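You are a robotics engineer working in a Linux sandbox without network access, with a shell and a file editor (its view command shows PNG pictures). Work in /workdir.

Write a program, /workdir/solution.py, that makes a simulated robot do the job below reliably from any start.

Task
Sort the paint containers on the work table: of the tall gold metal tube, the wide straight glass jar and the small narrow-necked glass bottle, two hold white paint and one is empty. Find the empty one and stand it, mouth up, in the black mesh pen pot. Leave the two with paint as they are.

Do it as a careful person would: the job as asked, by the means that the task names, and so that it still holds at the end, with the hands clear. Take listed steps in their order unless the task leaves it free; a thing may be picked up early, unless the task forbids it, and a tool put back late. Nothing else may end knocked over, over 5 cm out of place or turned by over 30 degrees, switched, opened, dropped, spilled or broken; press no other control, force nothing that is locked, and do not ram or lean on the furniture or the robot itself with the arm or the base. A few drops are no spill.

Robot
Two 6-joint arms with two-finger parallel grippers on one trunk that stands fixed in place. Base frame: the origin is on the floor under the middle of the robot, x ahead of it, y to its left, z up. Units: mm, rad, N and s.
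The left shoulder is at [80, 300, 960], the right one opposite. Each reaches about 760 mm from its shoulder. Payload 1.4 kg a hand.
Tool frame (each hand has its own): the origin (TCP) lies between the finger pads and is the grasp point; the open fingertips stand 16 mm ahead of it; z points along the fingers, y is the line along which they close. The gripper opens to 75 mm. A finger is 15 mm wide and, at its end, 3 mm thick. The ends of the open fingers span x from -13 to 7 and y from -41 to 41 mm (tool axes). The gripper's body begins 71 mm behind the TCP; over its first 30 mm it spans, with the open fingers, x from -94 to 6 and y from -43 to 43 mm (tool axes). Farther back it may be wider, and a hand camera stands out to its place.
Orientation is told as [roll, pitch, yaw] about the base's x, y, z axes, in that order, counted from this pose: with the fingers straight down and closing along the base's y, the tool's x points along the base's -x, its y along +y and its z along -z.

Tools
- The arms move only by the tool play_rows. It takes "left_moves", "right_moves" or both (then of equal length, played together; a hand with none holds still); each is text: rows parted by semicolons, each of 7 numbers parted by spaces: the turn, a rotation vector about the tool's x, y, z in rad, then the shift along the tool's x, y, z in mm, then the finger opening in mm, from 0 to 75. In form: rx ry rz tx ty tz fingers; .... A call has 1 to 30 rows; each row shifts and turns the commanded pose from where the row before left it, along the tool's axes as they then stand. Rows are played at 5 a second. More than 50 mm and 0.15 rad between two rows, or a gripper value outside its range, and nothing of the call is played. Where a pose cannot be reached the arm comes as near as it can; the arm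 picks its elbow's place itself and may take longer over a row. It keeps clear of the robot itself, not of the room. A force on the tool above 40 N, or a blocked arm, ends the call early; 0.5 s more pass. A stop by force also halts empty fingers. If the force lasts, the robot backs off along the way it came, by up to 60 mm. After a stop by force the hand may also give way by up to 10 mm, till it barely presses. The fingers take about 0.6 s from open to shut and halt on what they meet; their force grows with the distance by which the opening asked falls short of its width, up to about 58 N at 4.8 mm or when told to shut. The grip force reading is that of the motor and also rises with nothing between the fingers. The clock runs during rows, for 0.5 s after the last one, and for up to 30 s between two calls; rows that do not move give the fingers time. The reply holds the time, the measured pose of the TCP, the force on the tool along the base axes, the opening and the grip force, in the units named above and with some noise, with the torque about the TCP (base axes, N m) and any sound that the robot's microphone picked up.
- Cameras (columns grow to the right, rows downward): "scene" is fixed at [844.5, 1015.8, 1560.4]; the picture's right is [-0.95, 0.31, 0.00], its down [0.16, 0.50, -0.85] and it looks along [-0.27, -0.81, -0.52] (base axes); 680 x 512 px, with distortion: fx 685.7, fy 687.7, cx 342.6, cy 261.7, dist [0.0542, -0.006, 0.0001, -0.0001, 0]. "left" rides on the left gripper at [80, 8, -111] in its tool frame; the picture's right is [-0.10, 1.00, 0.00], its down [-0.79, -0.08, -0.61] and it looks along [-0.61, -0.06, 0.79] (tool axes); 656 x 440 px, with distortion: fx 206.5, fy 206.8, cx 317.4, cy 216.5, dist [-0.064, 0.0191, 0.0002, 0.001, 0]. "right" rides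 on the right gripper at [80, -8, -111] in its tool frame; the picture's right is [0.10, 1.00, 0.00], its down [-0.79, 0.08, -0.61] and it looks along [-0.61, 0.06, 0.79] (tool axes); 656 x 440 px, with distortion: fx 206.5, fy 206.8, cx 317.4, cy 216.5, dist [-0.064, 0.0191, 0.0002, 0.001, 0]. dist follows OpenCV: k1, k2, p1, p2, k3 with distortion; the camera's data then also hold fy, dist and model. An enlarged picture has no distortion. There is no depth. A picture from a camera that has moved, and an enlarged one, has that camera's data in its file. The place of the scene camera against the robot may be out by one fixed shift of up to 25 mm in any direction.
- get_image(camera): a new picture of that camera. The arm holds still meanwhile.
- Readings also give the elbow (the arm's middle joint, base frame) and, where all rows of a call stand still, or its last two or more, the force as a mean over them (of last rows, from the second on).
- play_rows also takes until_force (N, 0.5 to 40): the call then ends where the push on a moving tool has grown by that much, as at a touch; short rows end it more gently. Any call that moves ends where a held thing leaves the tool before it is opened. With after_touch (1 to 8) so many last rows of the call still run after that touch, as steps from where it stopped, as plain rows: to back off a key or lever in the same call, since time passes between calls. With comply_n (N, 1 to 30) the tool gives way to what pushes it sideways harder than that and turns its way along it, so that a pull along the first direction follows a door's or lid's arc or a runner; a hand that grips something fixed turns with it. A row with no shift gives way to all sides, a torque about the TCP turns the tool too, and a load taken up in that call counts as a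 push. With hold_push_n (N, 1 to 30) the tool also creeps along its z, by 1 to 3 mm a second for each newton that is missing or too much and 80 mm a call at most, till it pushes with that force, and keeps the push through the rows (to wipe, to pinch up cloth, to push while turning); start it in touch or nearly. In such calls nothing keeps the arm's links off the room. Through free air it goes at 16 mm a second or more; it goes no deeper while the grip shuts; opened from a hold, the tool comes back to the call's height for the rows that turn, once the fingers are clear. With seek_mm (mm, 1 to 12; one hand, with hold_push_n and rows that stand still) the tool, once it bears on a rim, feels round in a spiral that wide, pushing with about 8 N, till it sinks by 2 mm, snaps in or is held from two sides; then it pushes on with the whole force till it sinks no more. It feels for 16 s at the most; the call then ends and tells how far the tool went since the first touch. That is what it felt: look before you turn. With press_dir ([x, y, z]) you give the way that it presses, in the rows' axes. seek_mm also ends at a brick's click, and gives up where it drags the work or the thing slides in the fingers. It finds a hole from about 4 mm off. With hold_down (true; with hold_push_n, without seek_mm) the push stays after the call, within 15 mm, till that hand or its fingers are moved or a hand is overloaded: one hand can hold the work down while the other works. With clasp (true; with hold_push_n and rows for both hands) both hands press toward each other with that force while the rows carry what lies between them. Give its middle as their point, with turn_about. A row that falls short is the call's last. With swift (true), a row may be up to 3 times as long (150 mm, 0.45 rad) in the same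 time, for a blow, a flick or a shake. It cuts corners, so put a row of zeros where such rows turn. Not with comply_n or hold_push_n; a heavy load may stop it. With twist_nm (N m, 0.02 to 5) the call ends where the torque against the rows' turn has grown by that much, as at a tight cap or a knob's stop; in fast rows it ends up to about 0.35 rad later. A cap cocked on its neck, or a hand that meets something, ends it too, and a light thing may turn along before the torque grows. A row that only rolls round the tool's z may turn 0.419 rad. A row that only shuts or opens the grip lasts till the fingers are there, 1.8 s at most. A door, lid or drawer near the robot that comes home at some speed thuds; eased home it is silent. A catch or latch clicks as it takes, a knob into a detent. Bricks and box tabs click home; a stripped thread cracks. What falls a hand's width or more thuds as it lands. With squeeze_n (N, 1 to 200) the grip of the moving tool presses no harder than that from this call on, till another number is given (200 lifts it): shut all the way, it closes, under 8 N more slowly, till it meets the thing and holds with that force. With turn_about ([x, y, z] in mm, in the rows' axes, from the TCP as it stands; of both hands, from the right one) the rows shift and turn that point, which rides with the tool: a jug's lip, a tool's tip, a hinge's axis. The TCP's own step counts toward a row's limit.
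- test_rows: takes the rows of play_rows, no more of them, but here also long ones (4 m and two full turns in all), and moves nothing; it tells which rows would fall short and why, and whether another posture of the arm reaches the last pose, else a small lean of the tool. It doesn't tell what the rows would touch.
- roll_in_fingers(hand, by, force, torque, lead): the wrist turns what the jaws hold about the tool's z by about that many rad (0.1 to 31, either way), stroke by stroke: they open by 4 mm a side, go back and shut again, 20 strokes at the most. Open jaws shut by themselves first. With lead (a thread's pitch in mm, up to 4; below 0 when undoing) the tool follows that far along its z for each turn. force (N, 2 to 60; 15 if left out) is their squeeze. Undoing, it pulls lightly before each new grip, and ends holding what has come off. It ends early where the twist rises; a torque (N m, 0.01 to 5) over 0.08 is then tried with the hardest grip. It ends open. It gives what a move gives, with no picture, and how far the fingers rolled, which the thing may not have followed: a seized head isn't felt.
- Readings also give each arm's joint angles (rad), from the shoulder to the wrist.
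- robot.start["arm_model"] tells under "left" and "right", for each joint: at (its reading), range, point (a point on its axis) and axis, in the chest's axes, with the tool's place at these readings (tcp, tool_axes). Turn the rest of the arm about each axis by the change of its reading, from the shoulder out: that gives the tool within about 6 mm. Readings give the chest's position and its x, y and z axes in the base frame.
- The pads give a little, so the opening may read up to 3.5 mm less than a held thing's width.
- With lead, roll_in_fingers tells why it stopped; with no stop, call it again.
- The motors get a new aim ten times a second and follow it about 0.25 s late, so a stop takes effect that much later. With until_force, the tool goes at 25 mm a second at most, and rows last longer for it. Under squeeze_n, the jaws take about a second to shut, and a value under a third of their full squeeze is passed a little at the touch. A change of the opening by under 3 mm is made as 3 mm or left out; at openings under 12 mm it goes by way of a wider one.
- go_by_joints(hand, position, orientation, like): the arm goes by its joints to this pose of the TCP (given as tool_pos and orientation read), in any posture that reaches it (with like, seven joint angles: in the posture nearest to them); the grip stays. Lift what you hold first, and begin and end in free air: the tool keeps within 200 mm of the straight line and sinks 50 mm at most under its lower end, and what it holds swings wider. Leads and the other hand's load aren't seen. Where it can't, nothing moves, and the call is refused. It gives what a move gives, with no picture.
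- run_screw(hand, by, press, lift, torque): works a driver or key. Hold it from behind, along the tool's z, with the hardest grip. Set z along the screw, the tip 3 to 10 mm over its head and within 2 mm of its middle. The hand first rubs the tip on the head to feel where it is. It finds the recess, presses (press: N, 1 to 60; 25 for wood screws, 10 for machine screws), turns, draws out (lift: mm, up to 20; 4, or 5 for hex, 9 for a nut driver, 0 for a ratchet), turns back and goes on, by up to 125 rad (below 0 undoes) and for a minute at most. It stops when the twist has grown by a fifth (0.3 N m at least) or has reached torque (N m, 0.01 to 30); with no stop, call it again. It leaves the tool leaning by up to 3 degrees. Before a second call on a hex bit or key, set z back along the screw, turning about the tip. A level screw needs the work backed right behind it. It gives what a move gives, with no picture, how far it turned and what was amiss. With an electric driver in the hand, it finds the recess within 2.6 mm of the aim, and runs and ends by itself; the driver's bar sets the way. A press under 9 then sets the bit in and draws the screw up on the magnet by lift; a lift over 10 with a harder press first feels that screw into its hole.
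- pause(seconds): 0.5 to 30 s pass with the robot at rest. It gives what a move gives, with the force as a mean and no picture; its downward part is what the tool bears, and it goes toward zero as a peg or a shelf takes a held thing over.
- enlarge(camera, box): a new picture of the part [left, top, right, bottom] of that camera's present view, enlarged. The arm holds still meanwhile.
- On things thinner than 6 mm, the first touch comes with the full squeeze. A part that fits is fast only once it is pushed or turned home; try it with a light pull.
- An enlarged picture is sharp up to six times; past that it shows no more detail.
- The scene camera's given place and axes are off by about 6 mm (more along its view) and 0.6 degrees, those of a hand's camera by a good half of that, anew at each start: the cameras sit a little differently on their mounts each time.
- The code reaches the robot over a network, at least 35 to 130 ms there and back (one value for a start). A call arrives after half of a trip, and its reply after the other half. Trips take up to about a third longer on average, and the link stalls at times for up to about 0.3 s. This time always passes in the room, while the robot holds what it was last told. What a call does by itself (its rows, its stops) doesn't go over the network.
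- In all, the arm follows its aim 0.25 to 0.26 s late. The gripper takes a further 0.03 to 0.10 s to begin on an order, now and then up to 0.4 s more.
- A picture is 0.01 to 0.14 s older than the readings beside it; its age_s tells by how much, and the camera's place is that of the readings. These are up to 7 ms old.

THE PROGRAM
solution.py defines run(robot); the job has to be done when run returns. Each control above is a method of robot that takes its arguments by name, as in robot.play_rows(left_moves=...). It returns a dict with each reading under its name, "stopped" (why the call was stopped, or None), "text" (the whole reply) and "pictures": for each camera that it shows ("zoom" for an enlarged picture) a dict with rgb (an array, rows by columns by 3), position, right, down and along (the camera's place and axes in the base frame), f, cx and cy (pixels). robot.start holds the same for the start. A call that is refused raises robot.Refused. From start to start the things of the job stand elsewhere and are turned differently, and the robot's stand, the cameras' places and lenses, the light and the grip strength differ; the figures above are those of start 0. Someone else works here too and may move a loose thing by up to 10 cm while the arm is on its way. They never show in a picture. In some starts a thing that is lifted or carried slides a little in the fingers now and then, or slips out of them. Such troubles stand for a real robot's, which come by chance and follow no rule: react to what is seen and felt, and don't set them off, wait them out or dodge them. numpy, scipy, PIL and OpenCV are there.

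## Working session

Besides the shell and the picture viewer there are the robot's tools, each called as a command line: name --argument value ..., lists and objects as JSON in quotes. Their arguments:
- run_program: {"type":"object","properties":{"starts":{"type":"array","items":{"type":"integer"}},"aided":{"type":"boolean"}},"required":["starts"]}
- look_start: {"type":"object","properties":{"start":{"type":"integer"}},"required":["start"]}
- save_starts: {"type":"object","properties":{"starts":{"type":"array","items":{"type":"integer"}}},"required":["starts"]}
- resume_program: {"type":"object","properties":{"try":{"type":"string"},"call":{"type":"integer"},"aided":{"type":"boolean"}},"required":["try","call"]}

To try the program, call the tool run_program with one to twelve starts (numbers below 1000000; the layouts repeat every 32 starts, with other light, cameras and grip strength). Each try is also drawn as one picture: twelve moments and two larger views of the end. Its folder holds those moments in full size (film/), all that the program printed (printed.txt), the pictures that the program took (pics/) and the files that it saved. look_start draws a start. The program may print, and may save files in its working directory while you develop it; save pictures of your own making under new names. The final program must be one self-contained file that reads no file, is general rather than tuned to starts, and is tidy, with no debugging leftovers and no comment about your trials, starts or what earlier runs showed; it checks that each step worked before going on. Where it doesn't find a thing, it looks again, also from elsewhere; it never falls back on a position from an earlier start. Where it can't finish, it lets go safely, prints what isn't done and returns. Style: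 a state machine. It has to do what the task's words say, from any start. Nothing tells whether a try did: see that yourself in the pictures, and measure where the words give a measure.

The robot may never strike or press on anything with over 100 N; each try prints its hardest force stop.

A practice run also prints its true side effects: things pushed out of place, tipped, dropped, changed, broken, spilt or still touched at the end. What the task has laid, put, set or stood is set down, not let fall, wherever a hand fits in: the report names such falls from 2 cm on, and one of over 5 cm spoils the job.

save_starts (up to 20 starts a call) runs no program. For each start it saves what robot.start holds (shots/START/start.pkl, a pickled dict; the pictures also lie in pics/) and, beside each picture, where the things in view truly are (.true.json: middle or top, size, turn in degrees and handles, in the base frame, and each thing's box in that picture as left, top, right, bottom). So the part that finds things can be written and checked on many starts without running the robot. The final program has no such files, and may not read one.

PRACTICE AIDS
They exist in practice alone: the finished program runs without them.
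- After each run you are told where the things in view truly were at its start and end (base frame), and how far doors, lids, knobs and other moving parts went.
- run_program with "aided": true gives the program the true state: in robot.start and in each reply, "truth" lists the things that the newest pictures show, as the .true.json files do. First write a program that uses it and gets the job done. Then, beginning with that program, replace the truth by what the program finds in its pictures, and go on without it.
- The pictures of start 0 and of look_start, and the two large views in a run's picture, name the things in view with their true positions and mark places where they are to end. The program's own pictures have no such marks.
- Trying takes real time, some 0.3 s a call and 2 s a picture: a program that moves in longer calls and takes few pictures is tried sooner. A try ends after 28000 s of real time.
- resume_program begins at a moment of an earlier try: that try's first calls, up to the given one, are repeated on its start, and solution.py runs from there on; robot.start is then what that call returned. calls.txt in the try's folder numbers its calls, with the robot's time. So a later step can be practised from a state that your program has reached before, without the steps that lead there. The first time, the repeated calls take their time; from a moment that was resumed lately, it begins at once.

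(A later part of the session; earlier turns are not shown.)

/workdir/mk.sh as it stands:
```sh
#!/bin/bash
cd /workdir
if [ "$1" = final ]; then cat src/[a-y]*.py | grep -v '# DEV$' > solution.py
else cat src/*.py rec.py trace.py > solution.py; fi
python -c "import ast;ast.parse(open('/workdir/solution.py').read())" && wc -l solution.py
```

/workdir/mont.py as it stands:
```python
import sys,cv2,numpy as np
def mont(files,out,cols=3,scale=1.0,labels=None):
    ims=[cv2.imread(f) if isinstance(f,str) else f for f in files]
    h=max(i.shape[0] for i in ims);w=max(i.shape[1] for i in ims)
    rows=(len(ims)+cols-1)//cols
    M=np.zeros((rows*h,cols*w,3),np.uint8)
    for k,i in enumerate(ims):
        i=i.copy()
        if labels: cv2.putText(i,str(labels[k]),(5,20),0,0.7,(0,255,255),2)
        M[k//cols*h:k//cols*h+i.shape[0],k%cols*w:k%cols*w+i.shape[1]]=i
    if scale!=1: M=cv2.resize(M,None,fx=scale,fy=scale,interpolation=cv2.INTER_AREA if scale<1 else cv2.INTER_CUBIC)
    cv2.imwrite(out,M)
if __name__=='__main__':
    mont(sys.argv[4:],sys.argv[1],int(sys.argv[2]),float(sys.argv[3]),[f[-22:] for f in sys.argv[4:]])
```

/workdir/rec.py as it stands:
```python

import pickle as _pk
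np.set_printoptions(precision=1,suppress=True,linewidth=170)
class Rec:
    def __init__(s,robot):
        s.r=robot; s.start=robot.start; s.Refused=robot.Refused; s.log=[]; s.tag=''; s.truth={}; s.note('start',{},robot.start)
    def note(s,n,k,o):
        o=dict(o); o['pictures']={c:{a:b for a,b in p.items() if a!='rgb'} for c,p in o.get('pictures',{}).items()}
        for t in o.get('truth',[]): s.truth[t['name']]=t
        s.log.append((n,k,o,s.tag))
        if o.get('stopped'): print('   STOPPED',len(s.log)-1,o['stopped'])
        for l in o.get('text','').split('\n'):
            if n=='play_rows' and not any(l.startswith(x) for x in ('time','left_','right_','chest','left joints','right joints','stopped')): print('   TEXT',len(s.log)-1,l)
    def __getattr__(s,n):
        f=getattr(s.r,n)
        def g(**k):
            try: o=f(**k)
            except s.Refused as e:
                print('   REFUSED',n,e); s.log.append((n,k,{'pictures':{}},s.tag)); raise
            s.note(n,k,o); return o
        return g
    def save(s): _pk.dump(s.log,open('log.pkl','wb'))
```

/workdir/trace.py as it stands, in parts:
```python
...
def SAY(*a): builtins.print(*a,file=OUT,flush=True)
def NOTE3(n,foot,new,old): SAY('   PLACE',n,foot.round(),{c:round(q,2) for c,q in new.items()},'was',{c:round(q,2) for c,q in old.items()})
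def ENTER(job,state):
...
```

```bash
cd /workdir && cat src/h_job.py; cat t_rep.py data.py t_fit.py showlog.py; ls runs
```

```text
# ---------------------------------------------------------------- the job

LOOKOUTS = [(400, 240, 28 * DEG), (330, 340, 40 * DEG), (430, 140, 0.0)]
HELD_WIDTH = (36.0, 58.0)
LEAST_OVERLAP = 30.0
MOST_VISITS = 10


class State(Enum):
    RAISE = "raise_hands"
    SURVEY = "survey"
    PLAN = "make_plan"
    APPROACH = "approach"
    REACH = "reach"
    GRASP = "grasp"
    LIFT = "lift"
    CARRY = "carry"
    ALIGN = "align"
    INSERT = "insert"
    RELEASE = "release"
    VERIFY = "verify"
    PUT_BACK = "put_back"
    RECOVER = "recover"
    DONE = "done"


class Stuck(Exception):
    """The job can't be finished."""


class Job:
    """The state machine. Each state is a method that returns the next state."""

    def __init__(self, robot):
        self.robot, self.rig = robot, Rig(robot)
        self.plan = self.home = None
        self.planned_feet = {}

    def run(self):
        state, visits = State.RAISE, Counter()
        try:
            while state is not State.DONE:
                visits[state] += 1
                ENTER(self, state)  # DEV
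                if visits[state] > MOST_VISITS:
                    raise Stuck(f"step {state.name} keeps failing")
                try:
                    state = getattr(self, state.value)()
                except (Stopped, self.robot.Refused) as trouble:
                    print(f"{state.name} was cut short: {trouble}")
                    state = State.RECOVER
        except Stuck as reason:
            self.give_up(reason)
        else:
            print("Done: the empty tube stands mouth up in the pen pot.")

    # ------------------------------------------------------------ what is known

    @property
    def belief(self):
        return self.rig.belief

    @property
    def tube(self):
        return self.belief.things["tube"]

    @property
    def pot(self):
        return self.belief.things["pot"]

    def around(self, hand):
        other = other_hand(hand)
        around = Surroundings(dict(self.belief.things), balls_at(other, [self.rig.pose(other)]))
        return around.without("tube") if hand == self.belief.holder else around

    def note_places(self):
        self.planned_feet = {name: stance.foot for name, stance in self.belief.things.items()
                             if not (name == "tube" and self.belief.holder)}

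    def something_moved(self):
        return any(norm(self.belief.things[name].foot - foot) > 18
                   for name, foot in self.planned_feet.items())

    def height_in_pot(self):
        return self.tube.foot[2] - self.pot.foot[2] - POT_FLOOR

    def tube_in_pot(self):
        return (self.height_in_pot() < RIM - 6
                and norm(level(self.tube.foot - self.pot.foot)) < RADIUS["pot"] - RADIUS["tube"] + 8)

    def holds_tube(self, hand):
        return self.rig.fingers[hand] == 0 and HELD_WIDTH[0] < self.rig.opening(hand) < HELD_WIDTH[1]

    def grip_is_short(self):
        """Whether the tube has slid so far that another slide would take it out of the fingers."""
        grip = self.belief.grip
        return dot(grip.at(HEIGHT["tube"]), grip.axis) < LEAST_OVERLAP

    def look(self, close_on=(), cameras=CAMERAS):
        """Look at some things, and all round if one of them doesn't show."""
        if self.belief.holder and not self.holds_tube(self.belief.holder):
            raise Stopped("the tube has left the fingers")
        seen = self.rig.look(cameras, close_on)
        return seen if all(seen[name] for name in close_on) else self.rig.look(CAMERAS)

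    # ------------------------------------------------------------ moves

    def go_to_any(self, hand, goals):
        """Take an empty hand to the first of some poses to which there is a clear way."""
        for goal in goals:
            value, way = plan_route(hand, self.rig.pose(hand), goal, self.around(hand))
            if value > 0:
                self.rig.move(hand, way[1:])
                return True
        return False

    def travel(self, way):
        """Take the working hand along a way, leg by leg, while nothing has moved or slid."""
        hand, grip = self.plan.hand, self.belief.grip
        poses = sweep(way, 20, 0.08)
        ends = [end for end in range(len(poses) - 4, 1, -8)][::-1] + [len(poses)]
        for first, end in zip([0] + ends, ends):
            self.rig.move(hand, poses[first:end], 18 if grip else 26)
            self.look()
            if self.something_moved() or (grip and norm(self.belief.grip.foot - grip.foot) > 14):
                return False
        return True

    def move_tube(self, stance, heading, step=12.0):
        grip = self.belief.grip
        self.rig.settle(self.plan.hand, tool_for(grip, stance, heading), grip.foot, step)

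    def present_heading(self):
        return unit(level(self.rig.pose(self.plan.hand).rot[:, 2]))

    def post_watcher(self, work, other_eyes):
        """Put the free hand where its camera sees the pot and is out of the way of the work."""
        plan = self.plan
        around = Surroundings(dict(self.belief.things), balls_at(plan.hand, work))
        poses = plan_watch(plan.watcher, self.pot.at(105), around, self.belief.pose("scene").pos, other_eyes)
        return self.go_to_any(plan.watcher, poses[:6] + [lookout(plan.watcher, *LOOKOUTS[1])])

    def work_at_pot(self, grip):
        poses = [self.plan.placing.tool(grip, self.pot, height) for height in (HOVER_HEIGHT + 20, 0)]
        return poses + [backed(poses[-1], STANDOFF)]

    def lower_onto(self, stance, heading):
        """Bring the tube down till the support takes it and the hand sinks no more."""
        self.move_tube(stance, heading, 9)
        for _ in range(4):
            hand, above = self.plan.hand, self.tube.foot[2] - stance.foot[2]
            before = self.rig.read(hand).pos[2]
            self.rig.move(hand, [self.rig.pose(hand).shifted(-np.clip(above + 8, 8, 18) * UP)], 6)
            if above < 8 and before - self.rig.read(hand).pos[2] < 3 or above < -4:
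                return

    def let_go(self):
        """Open the fingers and draw them back from the tube."""
        hand = self.plan.hand
        if self.belief.holder:
            foot = self.tube.foot
            support = TABLE + POT_FLOOR * self.tube_in_pot()
            self.belief.let_go(Stance(level(foot) + support * UP), doubt_of((10.0, 10.0, 2.0), 4 * DEG))
        self.rig.set_fingers(hand, (56, OPEN))
        self.rig.move(hand, [backed(self.rig.pose(hand), STANDOFF)], 14)

    # ------------------------------------------------------------ states

    def raise_hands(self):
        for hand in HANDS:
            self.rig.move(hand, [self.rig.pose(hand).shifted(100 * UP)])
        return State.SURVEY

    def survey(self):
        """Find the things. The jar and the bottle are found by their white paint,
        so where both show, the tube is the empty one."""
        sightings = Counter()
        for place in LOOKOUTS:
            for hand in HANDS:
                self.go_to_any(hand, [lookout(hand, *place)])
            for name, qualities in self.rig.look(CAMERAS).items():
                sightings[name] += len(qualities)
            if all(sightings[name] >= 2 for name in RADIUS):
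                break
        for name in ("jar", "bottle"):
            if name not in self.belief.things:
                raise Stuck(f"no paint shows in the {name}, so the tube isn't known to be the empty one")
        for name in ("tube", "pot"):
            if not sightings[name]:
                raise Stuck(f"the {name} isn't seen standing on the table")
        return State.VERIFY if self.tube_in_pot() else State.PLAN

    def make_plan(self):
        self.note_places()
        plan = plan_job(Surroundings(dict(self.belief.things)))
        if not plan:
            raise Stuck("neither hand has a clear way to take the tube to the pot")
        self.plan, self.home = plan, self.tube.foot
        at_tube = tool_for(plan.grip, self.tube, plan.heading)
        work = [backed(at_tube, STANDOFF), at_tube, at_tube.shifted(120 * UP), *self.work_at_pot(plan.grip)]
        self.post_watcher(work + [work[2].toward(work[3], 0.5)], [self.belief.pose("scene").pos])
        return State.APPROACH

    def approach(self):
        plan = self.plan
        goal = backed(tool_for(plan.grip, self.tube, plan.heading), STANDOFF)
        value, way = plan_route(plan.hand, self.rig.pose(plan.hand), goal, self.around(plan.hand))
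        if value <= 0:
            return State.SURVEY
        return State.REACH if self.travel(way) else State.PLAN

    def reach(self):
        """Close in on the tube in stages, aiming by the hand's own camera."""
        plan, stages = self.plan, [STANDOFF, 46, 0]

        def goal():
            return backed(tool_for(plan.grip, self.tube, plan.heading), stages[0])

        def on_aim():
            miss = self.rig.pose(plan.hand).inverse() @ goal()
            up, aside, ahead = abs(miss.pos)
            slack = stages[0] / 20
            return aside < 3.5 + slack and ahead < 6 + 2 * slack and up < 9 + slack

        for _ in range(9):
            if on_aim() and len(stages) > 1:
                stages.pop(0)
            self.rig.settle(plan.hand, goal())
            seen = self.look(["tube"], (plan.hand, "scene"))
            if self.something_moved() or plan.hand not in seen["tube"]:
                break
            if on_aim() and len(stages) == 1:
                return State.GRASP
        self.rig.move(plan.hand, [backed(self.rig.pose(plan.hand), STANDOFF - stages[0])], 14)
        return State.PLAN if self.something_moved() else State.SURVEY

    def grasp(self):
        self.rig.set_fingers(self.plan.hand, (58, 0))
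        if not self.holds_tube(self.plan.hand):
            raise Stopped("the fingers didn't close on the tube")
        self.belief.take_hold(self.plan.hand)
        self.home = self.tube.foot
        return State.LIFT

    def lift(self):
        for _ in range(3):
            foot = self.tube.foot
            self.move_tube(Stance(level(foot) + max(foot[2] + 10, TABLE + 34) * UP), self.present_heading())
            self.look(["tube"])
            if self.grip_is_short():
                return State.PUT_BACK
            if self.tube.foot[2] > TABLE + 16:
                return State.CARRY
        return State.PUT_BACK

    def carry(self):
        plan, grip = self.plan, self.belief.grip
        self.note_places()
        if self.tube.foot[2] < TABLE + 12:
            return State.LIFT
        value, plan.placing = plan_placing(plan.hand, grip, Surroundings(dict(self.belief.things)))
        if value <= 0 or self.grip_is_short():
            return State.PUT_BACK
        work = self.work_at_pot(grip)
        if min(self.around(plan.hand).margins(plan.hand, work)[1]) < 12:
            self.post_watcher(work + [self.rig.pose(plan.hand)], [self.belief.pose("scene").pos])
        # The higher it comes in, the less a slide on the way matters.
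        for height in (HOVER_HEIGHT + 20, HOVER_HEIGHT):
            goal = plan.placing.tool(grip, self.pot, height)
            value, way = plan_route(plan.hand, self.rig.pose(plan.hand), goal, self.around(plan.hand), grip)
            if value > 0 and (height == HOVER_HEIGHT or posture(plan.hand, [goal])[0][0] > 20):
                return State.ALIGN if self.travel(way) else State.CARRY
        return State.PUT_BACK

    def align(self):
        """Bring the tube's foot just over the middle of the pot, as seen from two sides."""
        placing, eyes = self.plan.placing, []
        for _ in range(12):
            seen = self.look(["tube", "pot"])
            goal = placing.stance(self.pot, RIM + 12)
            aside, above = norm(level(goal.foot - self.tube.foot)), self.height_in_pot() - RIM
            doubt = self.belief.widest((self.belief.slopes("tube", 0) - self.belief.slopes("pot", RIM))[:2])
            SAY("aside %.1f above %.0f doubt %.1f tilt %.1f" % (aside, above, doubt, norm(goal.axis - self.tube.axis) / DEG))  # DEV
            if self.something_moved() or aside > 30:
                return State.CARRY
            if doubt > 3.6 or not seen["pot"] or not seen["tube"]:
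                eyes.append((self.rig.pose(self.plan.watcher) @ self.rig.mounts[self.plan.watcher]).pos)
                self.post_watcher(self.work_at_pot(self.belief.grip), eyes)
            elif aside < 3.5 and above < 22 and norm(goal.axis - self.tube.axis) < 3 * DEG or self.tube_in_pot():
                return State.INSERT
            elif aside > 7 and above < 8:
                self.move_tube(self.tube.shifted((20 - above) * UP), placing.heading)
            else:
                self.move_tube(goal.shifted(min(aside, 12) * UP * (aside > 7)), placing.heading)
        return State.PUT_BACK

    def insert(self):
        placing = self.plan.placing
        if self.height_in_pot() > 70:
            self.move_tube(placing.stance(self.pot, 58), placing.heading, 9)
            self.look(["tube", "pot"])
            if not self.tube_in_pot():
                return State.RECOVER
        self.lower_onto(placing.stance(self.pot, 0), placing.heading)
        self.look(["tube", "pot"])
        return State.RELEASE if self.tube_in_pot() and self.height_in_pot() < 10 else State.RECOVER

    def release(self):
        self.let_go()
        return State.VERIFY

    def verify(self):
        hand = self.plan.hand if self.plan else HANDS[0]
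        self.go_to_any(hand, [lookout(hand, *place) for place in LOOKOUTS])
        seen = self.look(["tube", "pot"])
        if seen["tube"] and seen["pot"] and self.tube_in_pot() and self.tube.tilt < 16 * DEG:
            return State.DONE
        return State.SURVEY

    def put_back(self):
        """Stand the tube on the table again, to take it anew."""
        hand, grip = self.plan.hand, self.belief.grip
        self.note_places()
        others = [stance.foot for name, stance in self.belief.things.items() if name != "tube"]
        spots = [self.home] + [level(self.home + share * (foot - self.home)) + TABLE * UP
                               for foot in others for share in (0.25, 0.5)]
        for spot in sorted(spots, key=lambda spot: norm(spot - self.tube.foot) + norm(spot - self.home)):
            around = self.around(hand)
            there = Surroundings({**around.things, "tube": Stance(spot)}, around.balls)
            value, heading = plan_approach(hand, grip, there)
            if value <= 0 or around.gap(Stance(spot).at(np.array([20.0, 90.0]))).min() < RADIUS["tube"] + 14:
                continue
            goal = tool_for(grip, Stance(spot + 25 * UP), heading)
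            value, way = plan_route(hand, self.rig.pose(hand), goal, around, grip)
            if value > 0:
                if not self.travel(way):
                    return State.PUT_BACK
                self.lower_onto(Stance(spot), heading)
                self.let_go()
                self.look(["tube"])
                return State.PLAN
        raise Stuck("there is no free place to stand the tube")

    def recover(self):
        hand = self.belief.holder
        if hand and self.holds_tube(hand):
            self.look(["tube", "pot"])
            if not self.tube_in_pot():
                return State.LIFT
            return State.RELEASE if self.height_in_pot() < 15 else State.INSERT
        if self.plan:
            self.let_go()
        return State.SURVEY

    def give_up(self, reason):
        print(f"Not done: the empty container isn't in the pen pot, because {reason}.")
        with suppress(Stuck, Stopped, self.robot.Refused):
            if self.belief.holder and not self.tube_in_pot():
                self.put_back()
        with suppress(Stopped, self.robot.Refused):
            if self.belief.holder:
                support = TABLE + POT_FLOOR * self.tube_in_pot()
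                self.lower_onto(Stance(level(self.tube.foot) + support * UP), self.present_heading())
                self.let_go()
            for hand in HANDS:
                self.go_to_any(hand, [lookout(hand, *place) for place in LOOKOUTS])


def run(robot):
    Job(robot).run()
from data import *
import sol_dev
from mont import mont
from t_fit import draw
notes=[]
sol_dev.NOTE=lambda n,v,seen,miss,chi: notes.append((n,v.camera,seen.quality,chi))
TR={}
def n2(t): TR.clear();TR.update(t)
sol_dev.NOTE2=n2
sol_dev.NOTE3=lambda n,foot,new,old: old and print('   PLACE',n,foot)
def replay(run,show=()):
    D=load(run);B=Belief({'scene':Lens(pic_of(D[0])).given,**D[0]['tool']});tab={};ims=[];lab=[]
    groups=[]
    for e in D[3:]:
        if not groups or groups[-1][0]['tag']!=e['tag']: groups.append([])
        groups[-1].append(e)
    hand=[e['cam'] for e in D if e['tag']=='pregrasp'][0]
    for G in groups:
        tag=G[0]['tag'];T=G[-1]['T'];raw=G[-1]['raw']
        for h in HANDS:
            if norm(G[-1]['tool'][h].pos-B.given[h].pos)>1.5: B.hand_moved(h,G[-1]['tool'][h])
        if tag=='closed': B.take_hold(hand)
        if tag=='open': B.let_go(B.things['tube'],doubt_of(10.,5*DEG))
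        if tag in('down118','down30','down0','open'): continue
        pick={}
        for e in G:
            if norm(e['tool'][hand].pos-G[-1]['tool'][hand].pos)>2: continue
            if tag=='look' and not e['zoom']: tab[e['cam']]=View(e['cam'],pic_of(e),None,None).table
            if e['cam'] not in pick or (e['zoom'] and not pick[e['cam']]['zoom']): pick[e['cam']]=e
        order=sorted(pick,key=lambda c:(c!=B.holder,c!='scene'))
        V=[View(c,pic_of(pick[c]),tab[c],np.vstack([balls_at(h,[B.pose(h)]) for h in HANDS])) for c in order]
        t0=time.time();line='%s %-8s'%(run[9:],tag);notes.clear()
        B,Q=B.updated(V);tr=dict(TR)
        for n in ('jar','bottle','tube','pot'):
            q=Q[n]
            if n not in B.things: line+=' | %s none'%n;continue
            er=B.things[n].at(HEIGHT[n]/2)-T[n].at(HEIGHT[n]/2)
            line+=' | %s %-8s %3.0f %3.0f'%(n[0],''.join('%s%d'%(c[0],min(9,10*x)) for c,x in q.items()),*er[:2])
            if n=='tube': line+=' z%3.0f t%.1f/%.0f'%(er[2],B.things[n].tilt/DEG,raw['tube']['tilt'])
        if B.holder:
            rel=B.things['tube'].at(105.)-B.things['pot'].at(49.)-(T['tube'].at(105.)-T['pot'].at(49.))
            line+=' REL %4.1f %4.1f sd %.1f'%(*rel[:2],B.widest((B.slopes('tube',0)-B.slopes('pot',98))[:2]))
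        rej=['%s%s q%.2f x%.0f'%(n[0],c[0],q,x) for n,c,q,x in notes if q>.4 and x>15 and tag!='look']
        print(line,'%.1fs'%(time.time()-t0),*['%s%s w%.2f'%(n[0],c[0],w) for (n,c),w in tr.items() if w<.5])
        if tag in show:
            for v,c in zip(V,order):
                im=(255*(cv2.imread(pick[c]['file'])/255.)**.7).astype(np.uint8);v.place(B.corrected(c,v.given))
                for n,st in B.things.items(): draw(im,v,n,st)
                ims.append(im);lab.append(tag+' '+c)
    if ims: mont(ims,f'v/rep_{run}.png',3,.85,lab)
if __name__=='__main__':
    for r in sys.argv[2:]: replay(r,sys.argv[1].split(','))
from dev import *
from showlog import pose_of
def tstance(t,n):
    c=np.array(t['centre'],float)
    return Stance(c-HEIGHT[n]/2*UP)
def load(run):
    L=pickle.load(open(f'/workdir/runs/{run}/log.pkl','rb'));rd=dict(L[0][2]);T={};out=[];raw={};files=sorted(f for f in glob.glob(f'/workdir/runs/{run}/pics/*.png') if not os.path.basename(f).startswith('000'))
    for i,(n,k,o,tag) in enumerate(L):
        rd.update({a:b for a,b in o.items() if a.startswith(('left_','right_'))})
        for t in o.get('truth',[]):
            if t['name'] in NAMES: T[NAMES[t['name']]]=tstance(t,NAMES[t['name']]);raw[NAMES[t['name']]]=t
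        for c,p in o['pictures'].items():
            f=f'/workdir/runs/{run}/pics/000_{c}.png' if i==0 else files.pop(0)
            assert f.endswith(c+'.png'),(f,c)
            cam=k.get('camera',c)
            out.append(dict(i=i,tag=tag,cam=cam,zoom=c=='zoom',file=f,pic=p,T=dict(T),raw=dict(raw),tool={h:pose_of(rd,h) for h in HANDS},truth=o.get('truth',[])))
    return out
def pic_of(e):
    p=dict(e['pic']);p['rgb']=cv2.imread(e['file'])[:,:,::-1].copy();return p
if __name__=='__main__':
    D=load(sys.argv[1])
    for e in D: print(e['i'],e['tag'],e['cam'],e['zoom'],round(e['pic']['f']),cv2.imread(e['file']).shape)
    print(D[5]['truth'][:2])
from data import *
from mont import mont
def draw(im,v,n,st,col=(0,255,0)):
    P,N=outline(n,st,v.eye,5)
    off,cl,ins=find_edges(v,LOOKS[n][0],P,N,4)
    px,i=v.project(P)
    for p,k,c,h in zip(px,i,cl,v.hides(P)):
        if k: cv2.circle(im,(int(p[0]*16),int(p[1]*16)),16,(255,120,0) if h else col if c>.3 else (0,0,255),-1,cv2.LINE_AA,4)
def views(D):
    tab={}
    for e in D:
        v=View(e['cam'],pic_of(e),tab.get(e['cam']),np.zeros((0,4)))
        if e['tag']=='look' and not e['zoom']: tab[e['cam']]=v.table
        yield e,v
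if __name__=='__main__':
  for run in sys.argv[3:]:
    D=load(run);ims=[];lab=[]
    for e,v in views(D):
        if e['tag'] not in sys.argv[1].split(',') or str(int(e['zoom'])) not in sys.argv[2]: continue
        im=cv2.imread(e['file']);im=(255*(im/255.)**.7).astype(np.uint8);line='%s %2d %-8s %-5s %d'%(run[9:],e['i'],e['tag'],e['cam'],e['zoom'])
        for n in LOOKS:
            T=e['T'].get(n)
            if T is None or not v.project(T.at(np.array([20.,80])))[1].any(): line+=' | %-22s'%'';continue
            g=max(look_near(v,n,T,40),key=lambda s:s.quality,default=None)
            if g is None: line+=' | %-22s'%(n[:3]+' none');continue
            h=HEIGHT[n]/2 if n in('tube','pot') else 35.;er=g.stance.at(h)-T.at(h);ray=unit(T.at(h)-v.eye)
            line+=' | %s q%.2f l%3.0f d%4.0f t%2.0f'%(n[:3],g.quality,norm(square_to(er,ray)),er@ray,g.stance.tilt/DEG)
            draw(im,v,n,g.stance)
        print(line);ims.append(im);lab.append(f"{e['i']} {e['tag']} {e['cam']}")
    mont(ims,f'v/fit_{run}.png',3,0.85,lab)
from dev import *
def pose_of(o,h): return Pose(np.array(o[h+'_tool_pos'],float),Rotation.from_euler('xyz',o[h+'_orientation']).as_matrix()@FINGERS_DOWN)
if __name__=='__main__':
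    L=pickle.load(open(sys.argv[1]+'/log.pkl','rb'));a,b=int(sys.argv[2]),int(sys.argv[3])
    cmd={h:pose_of(L[0][2],h) for h in HANDS}
    for i,(n,k,o,tag) in enumerate(L):
        if n!='play_rows': continue
        for h in HANDS:
            if h+'_moves' not in k: continue
            rows=[np.array(r.split(),float) for r in k[h+'_moves'].split(';')]
            for r in rows: cmd[h]=cmd[h]@Pose(r[3:6],turn(r[:3]))
            p=pose_of(o,h)
            if a<=i<=b: print(i,tag,h[0],len(rows),'t%.1f'%o['time'],'pos',p.pos.round(0),'lead',(cmd[h].pos-p.pos).round(1),(turn_between(p.rot,cmd[h].rot)/DEG).round(1),'F',o[h+'_ft_force'],'q',np.array(o[h+'_joint angles'])[[1,3,4]],'room %.0f'%posture(h,[p])[0][0],o[h+'_opening'])
            if o['stopped'] or 'out of reach' in o['text']: cmd[h]=p;print('   reset')
003_start0
004_start0
004_start23
004_start5
005_start0
005_start23
005_start7
006_start1
006_start18
006_start2
006_start20
006_start27
006_start36
006_start4
006_start8
```

```bash
cd /workdir && ./mk.sh && python dev.py >/dev/null 2>&1; cat dev.py
```

```text
1388 solution.py
import json,pickle,glob,os,sys,time,numpy as np,cv2
np.set_printoptions(precision=2,suppress=True,linewidth=170)
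def build(): return ''.join(open(f).read() for f in sorted(glob.glob('/workdir/src/*.py')))
open('/workdir/sol_dev.py','w').write(build())
from sol_dev import *
NAMES={'metal tube vase':'tube','pen pot':'pot','small cylinder vase':'jar','bud vase':'bottle'}
def truth(s):
    t={}
    for c in ['scene','left','right']:
        for th in json.load(open(f'/workdir/shots/{s%32}/pics/000_{c}.true.json'))['things']:
            if th['name'] in NAMES: t[NAMES[th['name']]]=Stance(np.array([*th['centre'][:2],760.]))
    return t
```

run_program --starts '[0,1]' --aided true

```text
start 0: the program ran to its end; ended at 64 s after 75 calls; force stops 0; side effects: none; picture: runs/007_start0/film.png
truly, at the start (base frame, mm): metal tube vase middle [702.0, 143.0, 865.0], turned 58.0 degrees; pen pot middle [653.0, 15.0, 809.0], turned 17.0 degrees; bud vase middle [551.0, -195.0, 835.0], turned 14.0 degrees; small cylinder vase middle [502.0, 331.0, 837.0], turned 0.0 degrees; stapler arm middle [650.0, -201.0, 801.0], turned to -0.0 degrees (shut 0.0, open 9.0); stapler middle [650.0, -200.0, 776.0], turned -96.0 degrees; message card middle [720.0, 270.0, 760.0], its own corners [[779.0, 314.0, 760.0], [653.0, 301.0, 760.0], [661.0, 226.0, 760.0], [787.0, 239.0, 760.0]], 100% lying open; tape dispenser middle [740.0, -200.0, 796.0], turned -80.0 degrees
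truly, at the end (base frame, mm): metal tube vase middle [658.0, 14.0, 869.0], turned 44.0 degrees; pen pot middle [653.0, 15.0, 809.0], turned 17.0 degrees; bud vase middle [551.0, -195.0, 835.0], turned 14.0 degrees; small cylinder vase middle [502.0, 331.0, 837.0], turned 0.0 degrees; stapler arm middle [650.0, -201.0, 801.0], turned to -0.0 degrees (shut 0.0, open 9.0); stapler middle [650.0, -200.0, 776.0], turned -96.0 degrees; tape dispenser middle [740.0, -200.0, 796.0], turned -80.0 degrees; small spray bottle middle [880.0, -220.0, 872.0], turned -180.0 degrees; ball of twine middle [860.0, -70.0, 795.0], turned -90.0 degrees; small spray bottle trigger middle [911.0, -220.0, 940.0], turned to -0.0 degrees (shut 0.0, open 20.0)
truly, parts that move: stapler arm turns from 0 (shut) to 9 (open) degrees: -0 at the start, -0 to -0 on the way, -0 at the end; small spray bottle trigger turns from 0 (shut) to 20 (open) degrees: -0 at the start, -0 to -0 on the way, -0 at the end
Done: the empty tube stands mouth up in the pen pot.
RAI SUR PLA APP REA GRA LIF CAR ALI INS REL VER

start 1: the program ran to its end; ended at 63 s after 73 calls; force stops 0; side effects: none; picture: runs/007_start1/film.png
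truly, at the start (base frame, mm): metal tube vase middle [668.0, 86.0, 865.0], turned -173.0 degrees; pen pot middle [637.0, -123.0, 809.0], turned 90.0 degrees; bud vase middle [487.0, -109.0, 835.0], turned -80.0 degrees; small cylinder vase middle [542.0, 118.0, 837.0], turned 167.0 degrees; stapler arm middle [600.0, -301.0, 801.0], turned to -0.0 degrees (shut 0.0, open 9.0); stapler middle [600.0, -300.0, 776.0], turned -96.0 degrees; tape dispenser middle [690.0, -300.0, 796.0], turned -80.0 degrees; message card middle [670.0, 170.0, 760.0], its own corners [[729.0, 214.0, 760.0], [603.0, 201.0, 760.0], [611.0, 126.0, 760.0], [737.0, 139.0, 760.0]], 100% lying open; small spray bottle middle [830.0, -320.0, 872.0], turned -180.0 degrees; ball of twine middle [810.0, -170.0, 795.0], turned -90.0 degrees
truly, at the end (base frame, mm): metal tube vase middle [644.0, -128.0, 869.0], turned -160.0 degrees; pen pot middle [637.0, -123.0, 809.0], turned 91.0 degrees; bud vase middle [487.0, -109.0, 835.0], turned -80.0 degrees; small cylinder vase middle [542.0, 118.0, 837.0], turned 167.0 degrees; stapler arm middle [600.0, -301.0, 801.0], turned to -0.0 degrees (shut 0.0, open 9.0); stapler middle [600.0, -300.0, 776.0], turned -96.0 degrees; tape dispenser middle [690.0, -300.0, 796.0], turned -80.0 degrees; small spray bottle middle [830.0, -320.0, 872.0], turned -180.0 degrees; ball of twine middle [810.0, -170.0, 795.0], turned -90.0 degrees; small spray bottle trigger middle [861.0, -320.0, 940.0], turned to -0.0 degrees (shut 0.0, open 20.0); message card middle [670.0, 170.0, 760.0], its own corners [[729.0, 214.0, 760.0], [603.0, 201.0, 760.0], [611.0, 126.0, 760.0], [737.0, 139.0, 760.0]], 100% lying open
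truly, parts that move: stapler arm turns from 0 (shut) to 9 (open) degrees: -0 at the start, -0 to -0 on the way, -0 at the end; small spray bottle trigger turns from 0 (shut) to 20 (open) degrees: -0 at the start, -0 to -0 on the way, -0 at the end
Done: the empty tube stands mouth up in the pen pot.
RAI SUR PLA APP REA GRA LIF CAR ALI INS REL VER
```

View /workdir/runs/007_start0/film.png

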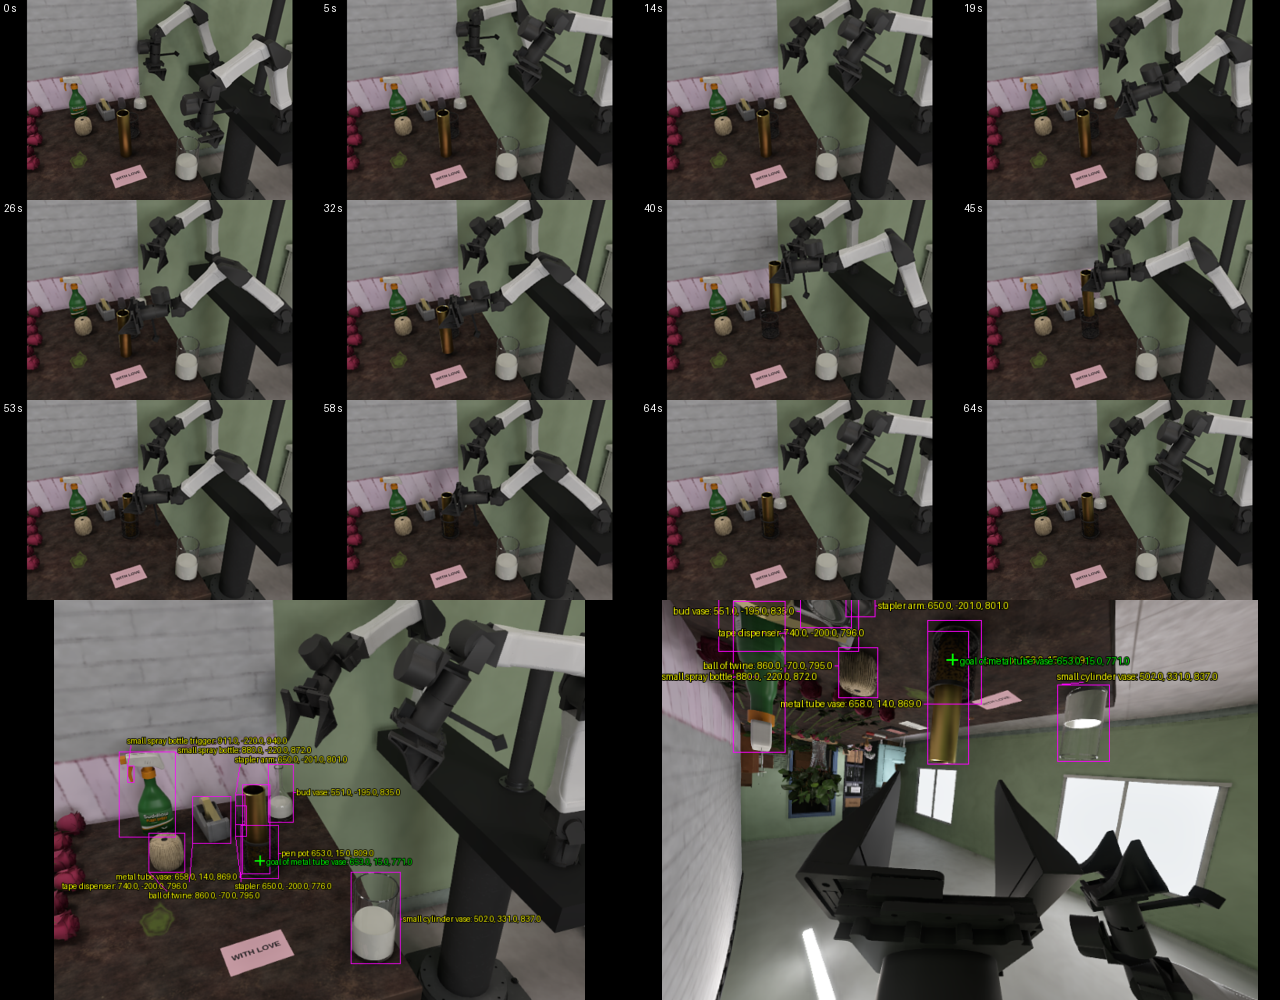

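```bash
cd /workdir && git add -A src *.py mk.sh >/dev/null 2>&1; git status --short | head -3; cat runs/007_start0/detail.txt runs/007_start1/detail.txt; ls runs/007_start0
```

```text
== RAISE call 0 t 0.0
== SURVEY call 2 t 3.2
   PLACE tube [714. 151. 760.] {'scene': np.float64(0.75), 'left': np.float64(0.7)} was {}
   PLACE tube [659. 130. 760.] {'scene': np.float64(0.78), 'left': np.float64(0.71)} was {'scene': np.float64(0.75), 'left': np.float64(0.7)}
   PLACE bottle [ 529. -201.  760.] {'scene': np.float64(0.84), 'left': np.float64(0.9), 'right': np.float64(0.94)} was {}
   PLACE bottle [ 524. -237.  760.] {'scene': np.float64(0.85), 'left': np.float64(0.9), 'right': np.float64(0.94)} was {'scene': np.float64(0.84), 'left': np.float64(0.9), 'right': np.float64(0.94)}
   PLACE jar [498. 344. 760.] {'scene': np.float64(0.86), 'left': np.float64(0.76), 'right': np.float64(0.47)} was {}
   PLACE pot [660.   1. 760.] {'scene': np.float64(0.4), 'left': np.float64(0.7), 'right': np.float64(0.63)} was {}
  L0 c7 | t s7l7   706 139 (4 -4) z0 t0 (0 t0) | b s8l8r9 552 -204 (1 -9) | j s8l7r4 504 332 (2 1) | p s3l7r6 656 11 (3 -4)
== PLAN call 7 t 7.6
== APPROACH call 8 t 14.4 left h146 p10 lean 0
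  L1 c12 | t s7l6r6 708 139 (6 -4) z0 t0 (0 t0) | b s8l8   553 -204 (2 -9) | j s8l4r5 506 334 (4 3) | p s4l6r8 657 10 (4 -5)
  L2 c16 | t s7l8r6 708 139 (6 -4) z0 t0 (0 t0) | b s8     554 -204 (3 -9) | j s8r5   507 334 (5 3) | p s4l6r8 658 10 (5 -5)
  L3 c20 | t s7l8r5 707 139 (5 -4) z0 t0 (0 t0) | b s8     553 -205 (2 -10) | j s8r5   506 333 (4 2) | p s3l8r8 657 10 (4 -5)
== REACH call 20 t 21.6
  L4 c23 | t l8s8   707 140 (5 -3) z0 t0 (0 t0) | b s5     554 -204 (3 -9) | j        506 334 (4 3) | p l8s2   657 10 (4 -5)
  L5 c26 | t l8s7   708 141 (6 -2) z0 t0 (0 t0) | b        554 -203 (3 -8) | j        507 334 (5 3) | p l5     657 11 (4 -4)
== GRASP call 26 t 25.7
== LIFT call 28 t 28.9
   PLACE pot [719. -46. 760.] {'left': np.float64(0.47), 'right': np.float64(0.88)} was {'right': np.float64(0.88)}
  L6 c34 | t s8l6r8 711 136 (11 -4) z27 t2 (-3 t1) | b        558 -204 (7 -9) | j r5     512 333 (10 2) | p l4r8   659 8 (6 -7) ov 60
== CARRY call 34 t 32.7
  L7 c38 | t s7l6r8 698 138 (10 -5) z106 t2 (-1 t0) | b        558 -204 (7 -9) | j s8r5   511 333 (9 2) | p s3r8   662 11 (9 -4) ov 64
  L8 c42 | t s7l7r7 639 56 (10 -7) z168 t3 (-0 t2) | b s4     559 -202 (8 -7) | j s8r6   511 333 (9 2) | p s7r8   663 13 (10 -2) ov 66
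  L9 c46 | t s8l7r6 659 9 (11 -6) z144 t0 (-1 t2) | b s8     557 -201 (6 -6) | j s8r5   511 333 (9 2) | p s6r8   663 12 (10 -3) ov 65
== ALIGN call 46 t 41.8 left h146 p10 lean 0
  L10 c49 | t s8l7r6 659 9 (11 -6) z144 t1 (-1 t2) | b s7     557 -200 (6 -5) | j r5     511 333 (9 2) | p s6r8   664 13 (11 -2) ov 62
aside 6.3 above 47 doubt 2.0 tilt 0.5
  L11 c54 | t s8l7r8 663 12 (9 -4) z114 t1 (1 t3) | b s8     558 -200 (7 -5) | j r6     511 332 (9 1) | p s6r6   663 13 (10 -2) ov 63
aside 3.9 above 16 doubt 1.9 tilt 1.3
  L12 c58 | t s8l7r8 663 13 (10 -4) z108 t1 (-0 t2) | b s8     559 -200 (8 -5) | j r5     511 332 (9 1) | p s5r6   663 13 (10 -2) ov 60
aside 1.9 above 10 doubt 1.8 tilt 0.7
== INSERT call 58 t 46.9
  L13 c62 | t s7l7r9 664 15 (9 -4) z64 t0 (0 t1) | b s9     559 -199 (8 -4) | j r5     511 332 (9 1) | p s6r6   662 12 (9 -3) ov 60
  L14 c68 | t s5l7r6 665 15 (9 -3) z5 t2 (-0 t2) | b        558 -199 (7 -4) | j r5     511 330 (9 -1) | p s6l5r5 661 12 (8 -3) ov 67
== RELEASE call 68 t 54.8
== VERIFY call 71 t 60.0
  L15 c75 | t s7l5   666 13 (8 -1) z5 t0 (1 t0) | b s8l8   557 -200 (6 -5) | j r6     511 330 (9 -1) | p s5l5r5 660 13 (7 -2)
== RAISE call 0 t 0.0
== SURVEY call 2 t 3.1
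   PLACE tube [643. 104. 760.] {'scene': np.float64(0.95), 'left': np.float64(0.58), 'right': np.float64(0.6)} was {}
   PLACE bottle [ 491. -128.  760.] {'scene': np.float64(0.72), 'left': np.float64(0.95), 'right': np.float64(0.78)} was {}
   PLACE jar [554. 114. 760.] {'scene': np.float64(0.58), 'left': np.float64(0.9), 'right': np.float64(0.78)} was {}
   PLACE pot [ 635. -122.  760.] {'scene': np.float64(0.74), 'left': np.float64(0.42), 'right': np.float64(0.72)} was {}
  L0 c7 | t s9l5r6 669 88 (1 2) z-0 t0 (-0 t0) | b s7l9r7 486 -107 (-1 2) | j s5l8r7 542 123 (-0 5) | p s7l4r7 639 -121 (2 2)
== PLAN call 7 t 7.6
== APPROACH call 8 t 13.9 left h170 p15 lean 10
  L1 c12 | t s9l5r7 672 88 (4 2) z-0 t0 (-0 t0) | b s7l9r9 488 -107 (1 2) | j s5l9r5 544 122 (2 4) | p s7l4r7 641 -122 (4 1)
  L2 c16 | t s9l8r6 671 86 (3 0) z-0 t0 (-0 t0) | b s7l8r8 488 -108 (1 1) | j s5l6r5 544 120 (2 2) | p s7l2r7 641 -123 (4 0)
  L3 c20 | t s9l9r6 673 85 (5 -1) z-0 t0 (-0 t0) | b s7l5r9 491 -109 (4 0) | j s5l4r6 545 119 (3 1) | p s7l3r7 641 -124 (4 -1)
== REACH call 20 t 20.2
  L4 c24 | t l9s9   673 84 (5 -2) z0 t0 (0 t0) | b l5s7   489 -110 (2 -1) | j s5     546 118 (4 -0) | p l5     642 -126 (5 -3)
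  L5 c27 | t l9s9   672 84 (4 -2) z1 t0 (1 t0) | b l6s7   488 -110 (1 -1) | j s5     546 118 (4 -0) | p l7     641 -128 (4 -5)
== GRASP call 27 t 25.6
== LIFT call 29 t 28.8
  L6 c35 | t s8l7r8 675 83 (5 -3) z34 t1 (2 t1) | b s7l4   489 -110 (2 -1) | j s5r5   546 117 (4 -1) | p l5r8   640 -126 (3 -3) ov 44
== CARRY call 35 t 32.5
  L7 c39 | t s7l7r7 646 72 (6 -3) z148 t1 (3 t1) | b s7r9   489 -110 (2 -1) | j s7r6   546 118 (4 -0) | p s7r7   641 -124 (4 -1) ov 44
  L8 c43 | t s6l7r7 604 -61 (3 -3) z140 t7 (2 t7) | b s6r9   488 -109 (1 -0) | j s8r5   546 118 (4 -0) | p s7r7   641 -124 (4 -1) ov 43
  L9 c47 | t s6l7r7 634 -114 (4 -3) z145 t9 (1 t11) | b s4r8   487 -110 (-0 -1) | j s8r6   545 118 (3 -0) | p s6r8   640 -124 (3 -1) ov 45
== ALIGN call 47 t 42.6 left h170 p15 lean 10
  L10 c50 | t s6l7r7 633 -114 (3 -3) z145 t10 (1 t11) | b s5r8   487 -109 (-0 -0) | j s8r6   545 117 (3 -1) | p s6r8   640 -125 (3 -2) ov 45
aside 4.6 above 47 doubt 2.0 tilt 1.1
  L11 c56 | t s7l7r8 627 -112 (2 -2) z103 t11 (1 t11) | b s3r8   487 -109 (0 -0) | j s8r5   545 117 (3 -1) | p s5r6   639 -125 (2 -2) ov 43
aside 1.7 above 5 doubt 1.9 tilt 1.0
== INSERT call 56 t 47.2
  L12 c61 | t l7r8   631 -115 (1 -2) z68 t9 (1 t9) | b r8     487 -109 (-0 0) | j s8r5   545 117 (3 -1) | p s6r6   638 -125 (1 -2) ov 43
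  L13 c66 | t s7l6r7 638 -122 (1 -3) z7 t6 (0 t6) | b r8     487 -109 (-0 0) | j s7r5   545 116 (3 -2) | p s5l4r5 638 -126 (1 -3) ov 43
== RELEASE call 66 t 54.6
== VERIFY call 69 t 59.2
  L14 c73 | t s7l4r7 644 -129 (-0 -1) z4 t1 (0 t0) | b s3l8r8 485 -108 (-2 1) | j l4r5   544 118 (2 -0) | p s5l5r5 637 -124 (-0 -1)
calls.txt
detail.txt
film
film.png
log.pkl
looks.pkl
pics
printed.txt
solution.pybash: git: command not found
```

```bash
cd /workdir && mkdir -p bak && cp -r src bak/src_01 && sed -i "s/{c:round(q,2) for c,q in new.items()},'was',{c:round(q,2) for c,q in old.items()})/Q(new),'was',Q(old))/" trace.py && cat >> trace.py <<'E'
def Q(d): return ''.join('%s%d'%(k[0],min(9,10*x)) for k,x in d.items()) or '-'
E
./mk.sh
```

```text
1389 solution.py
```

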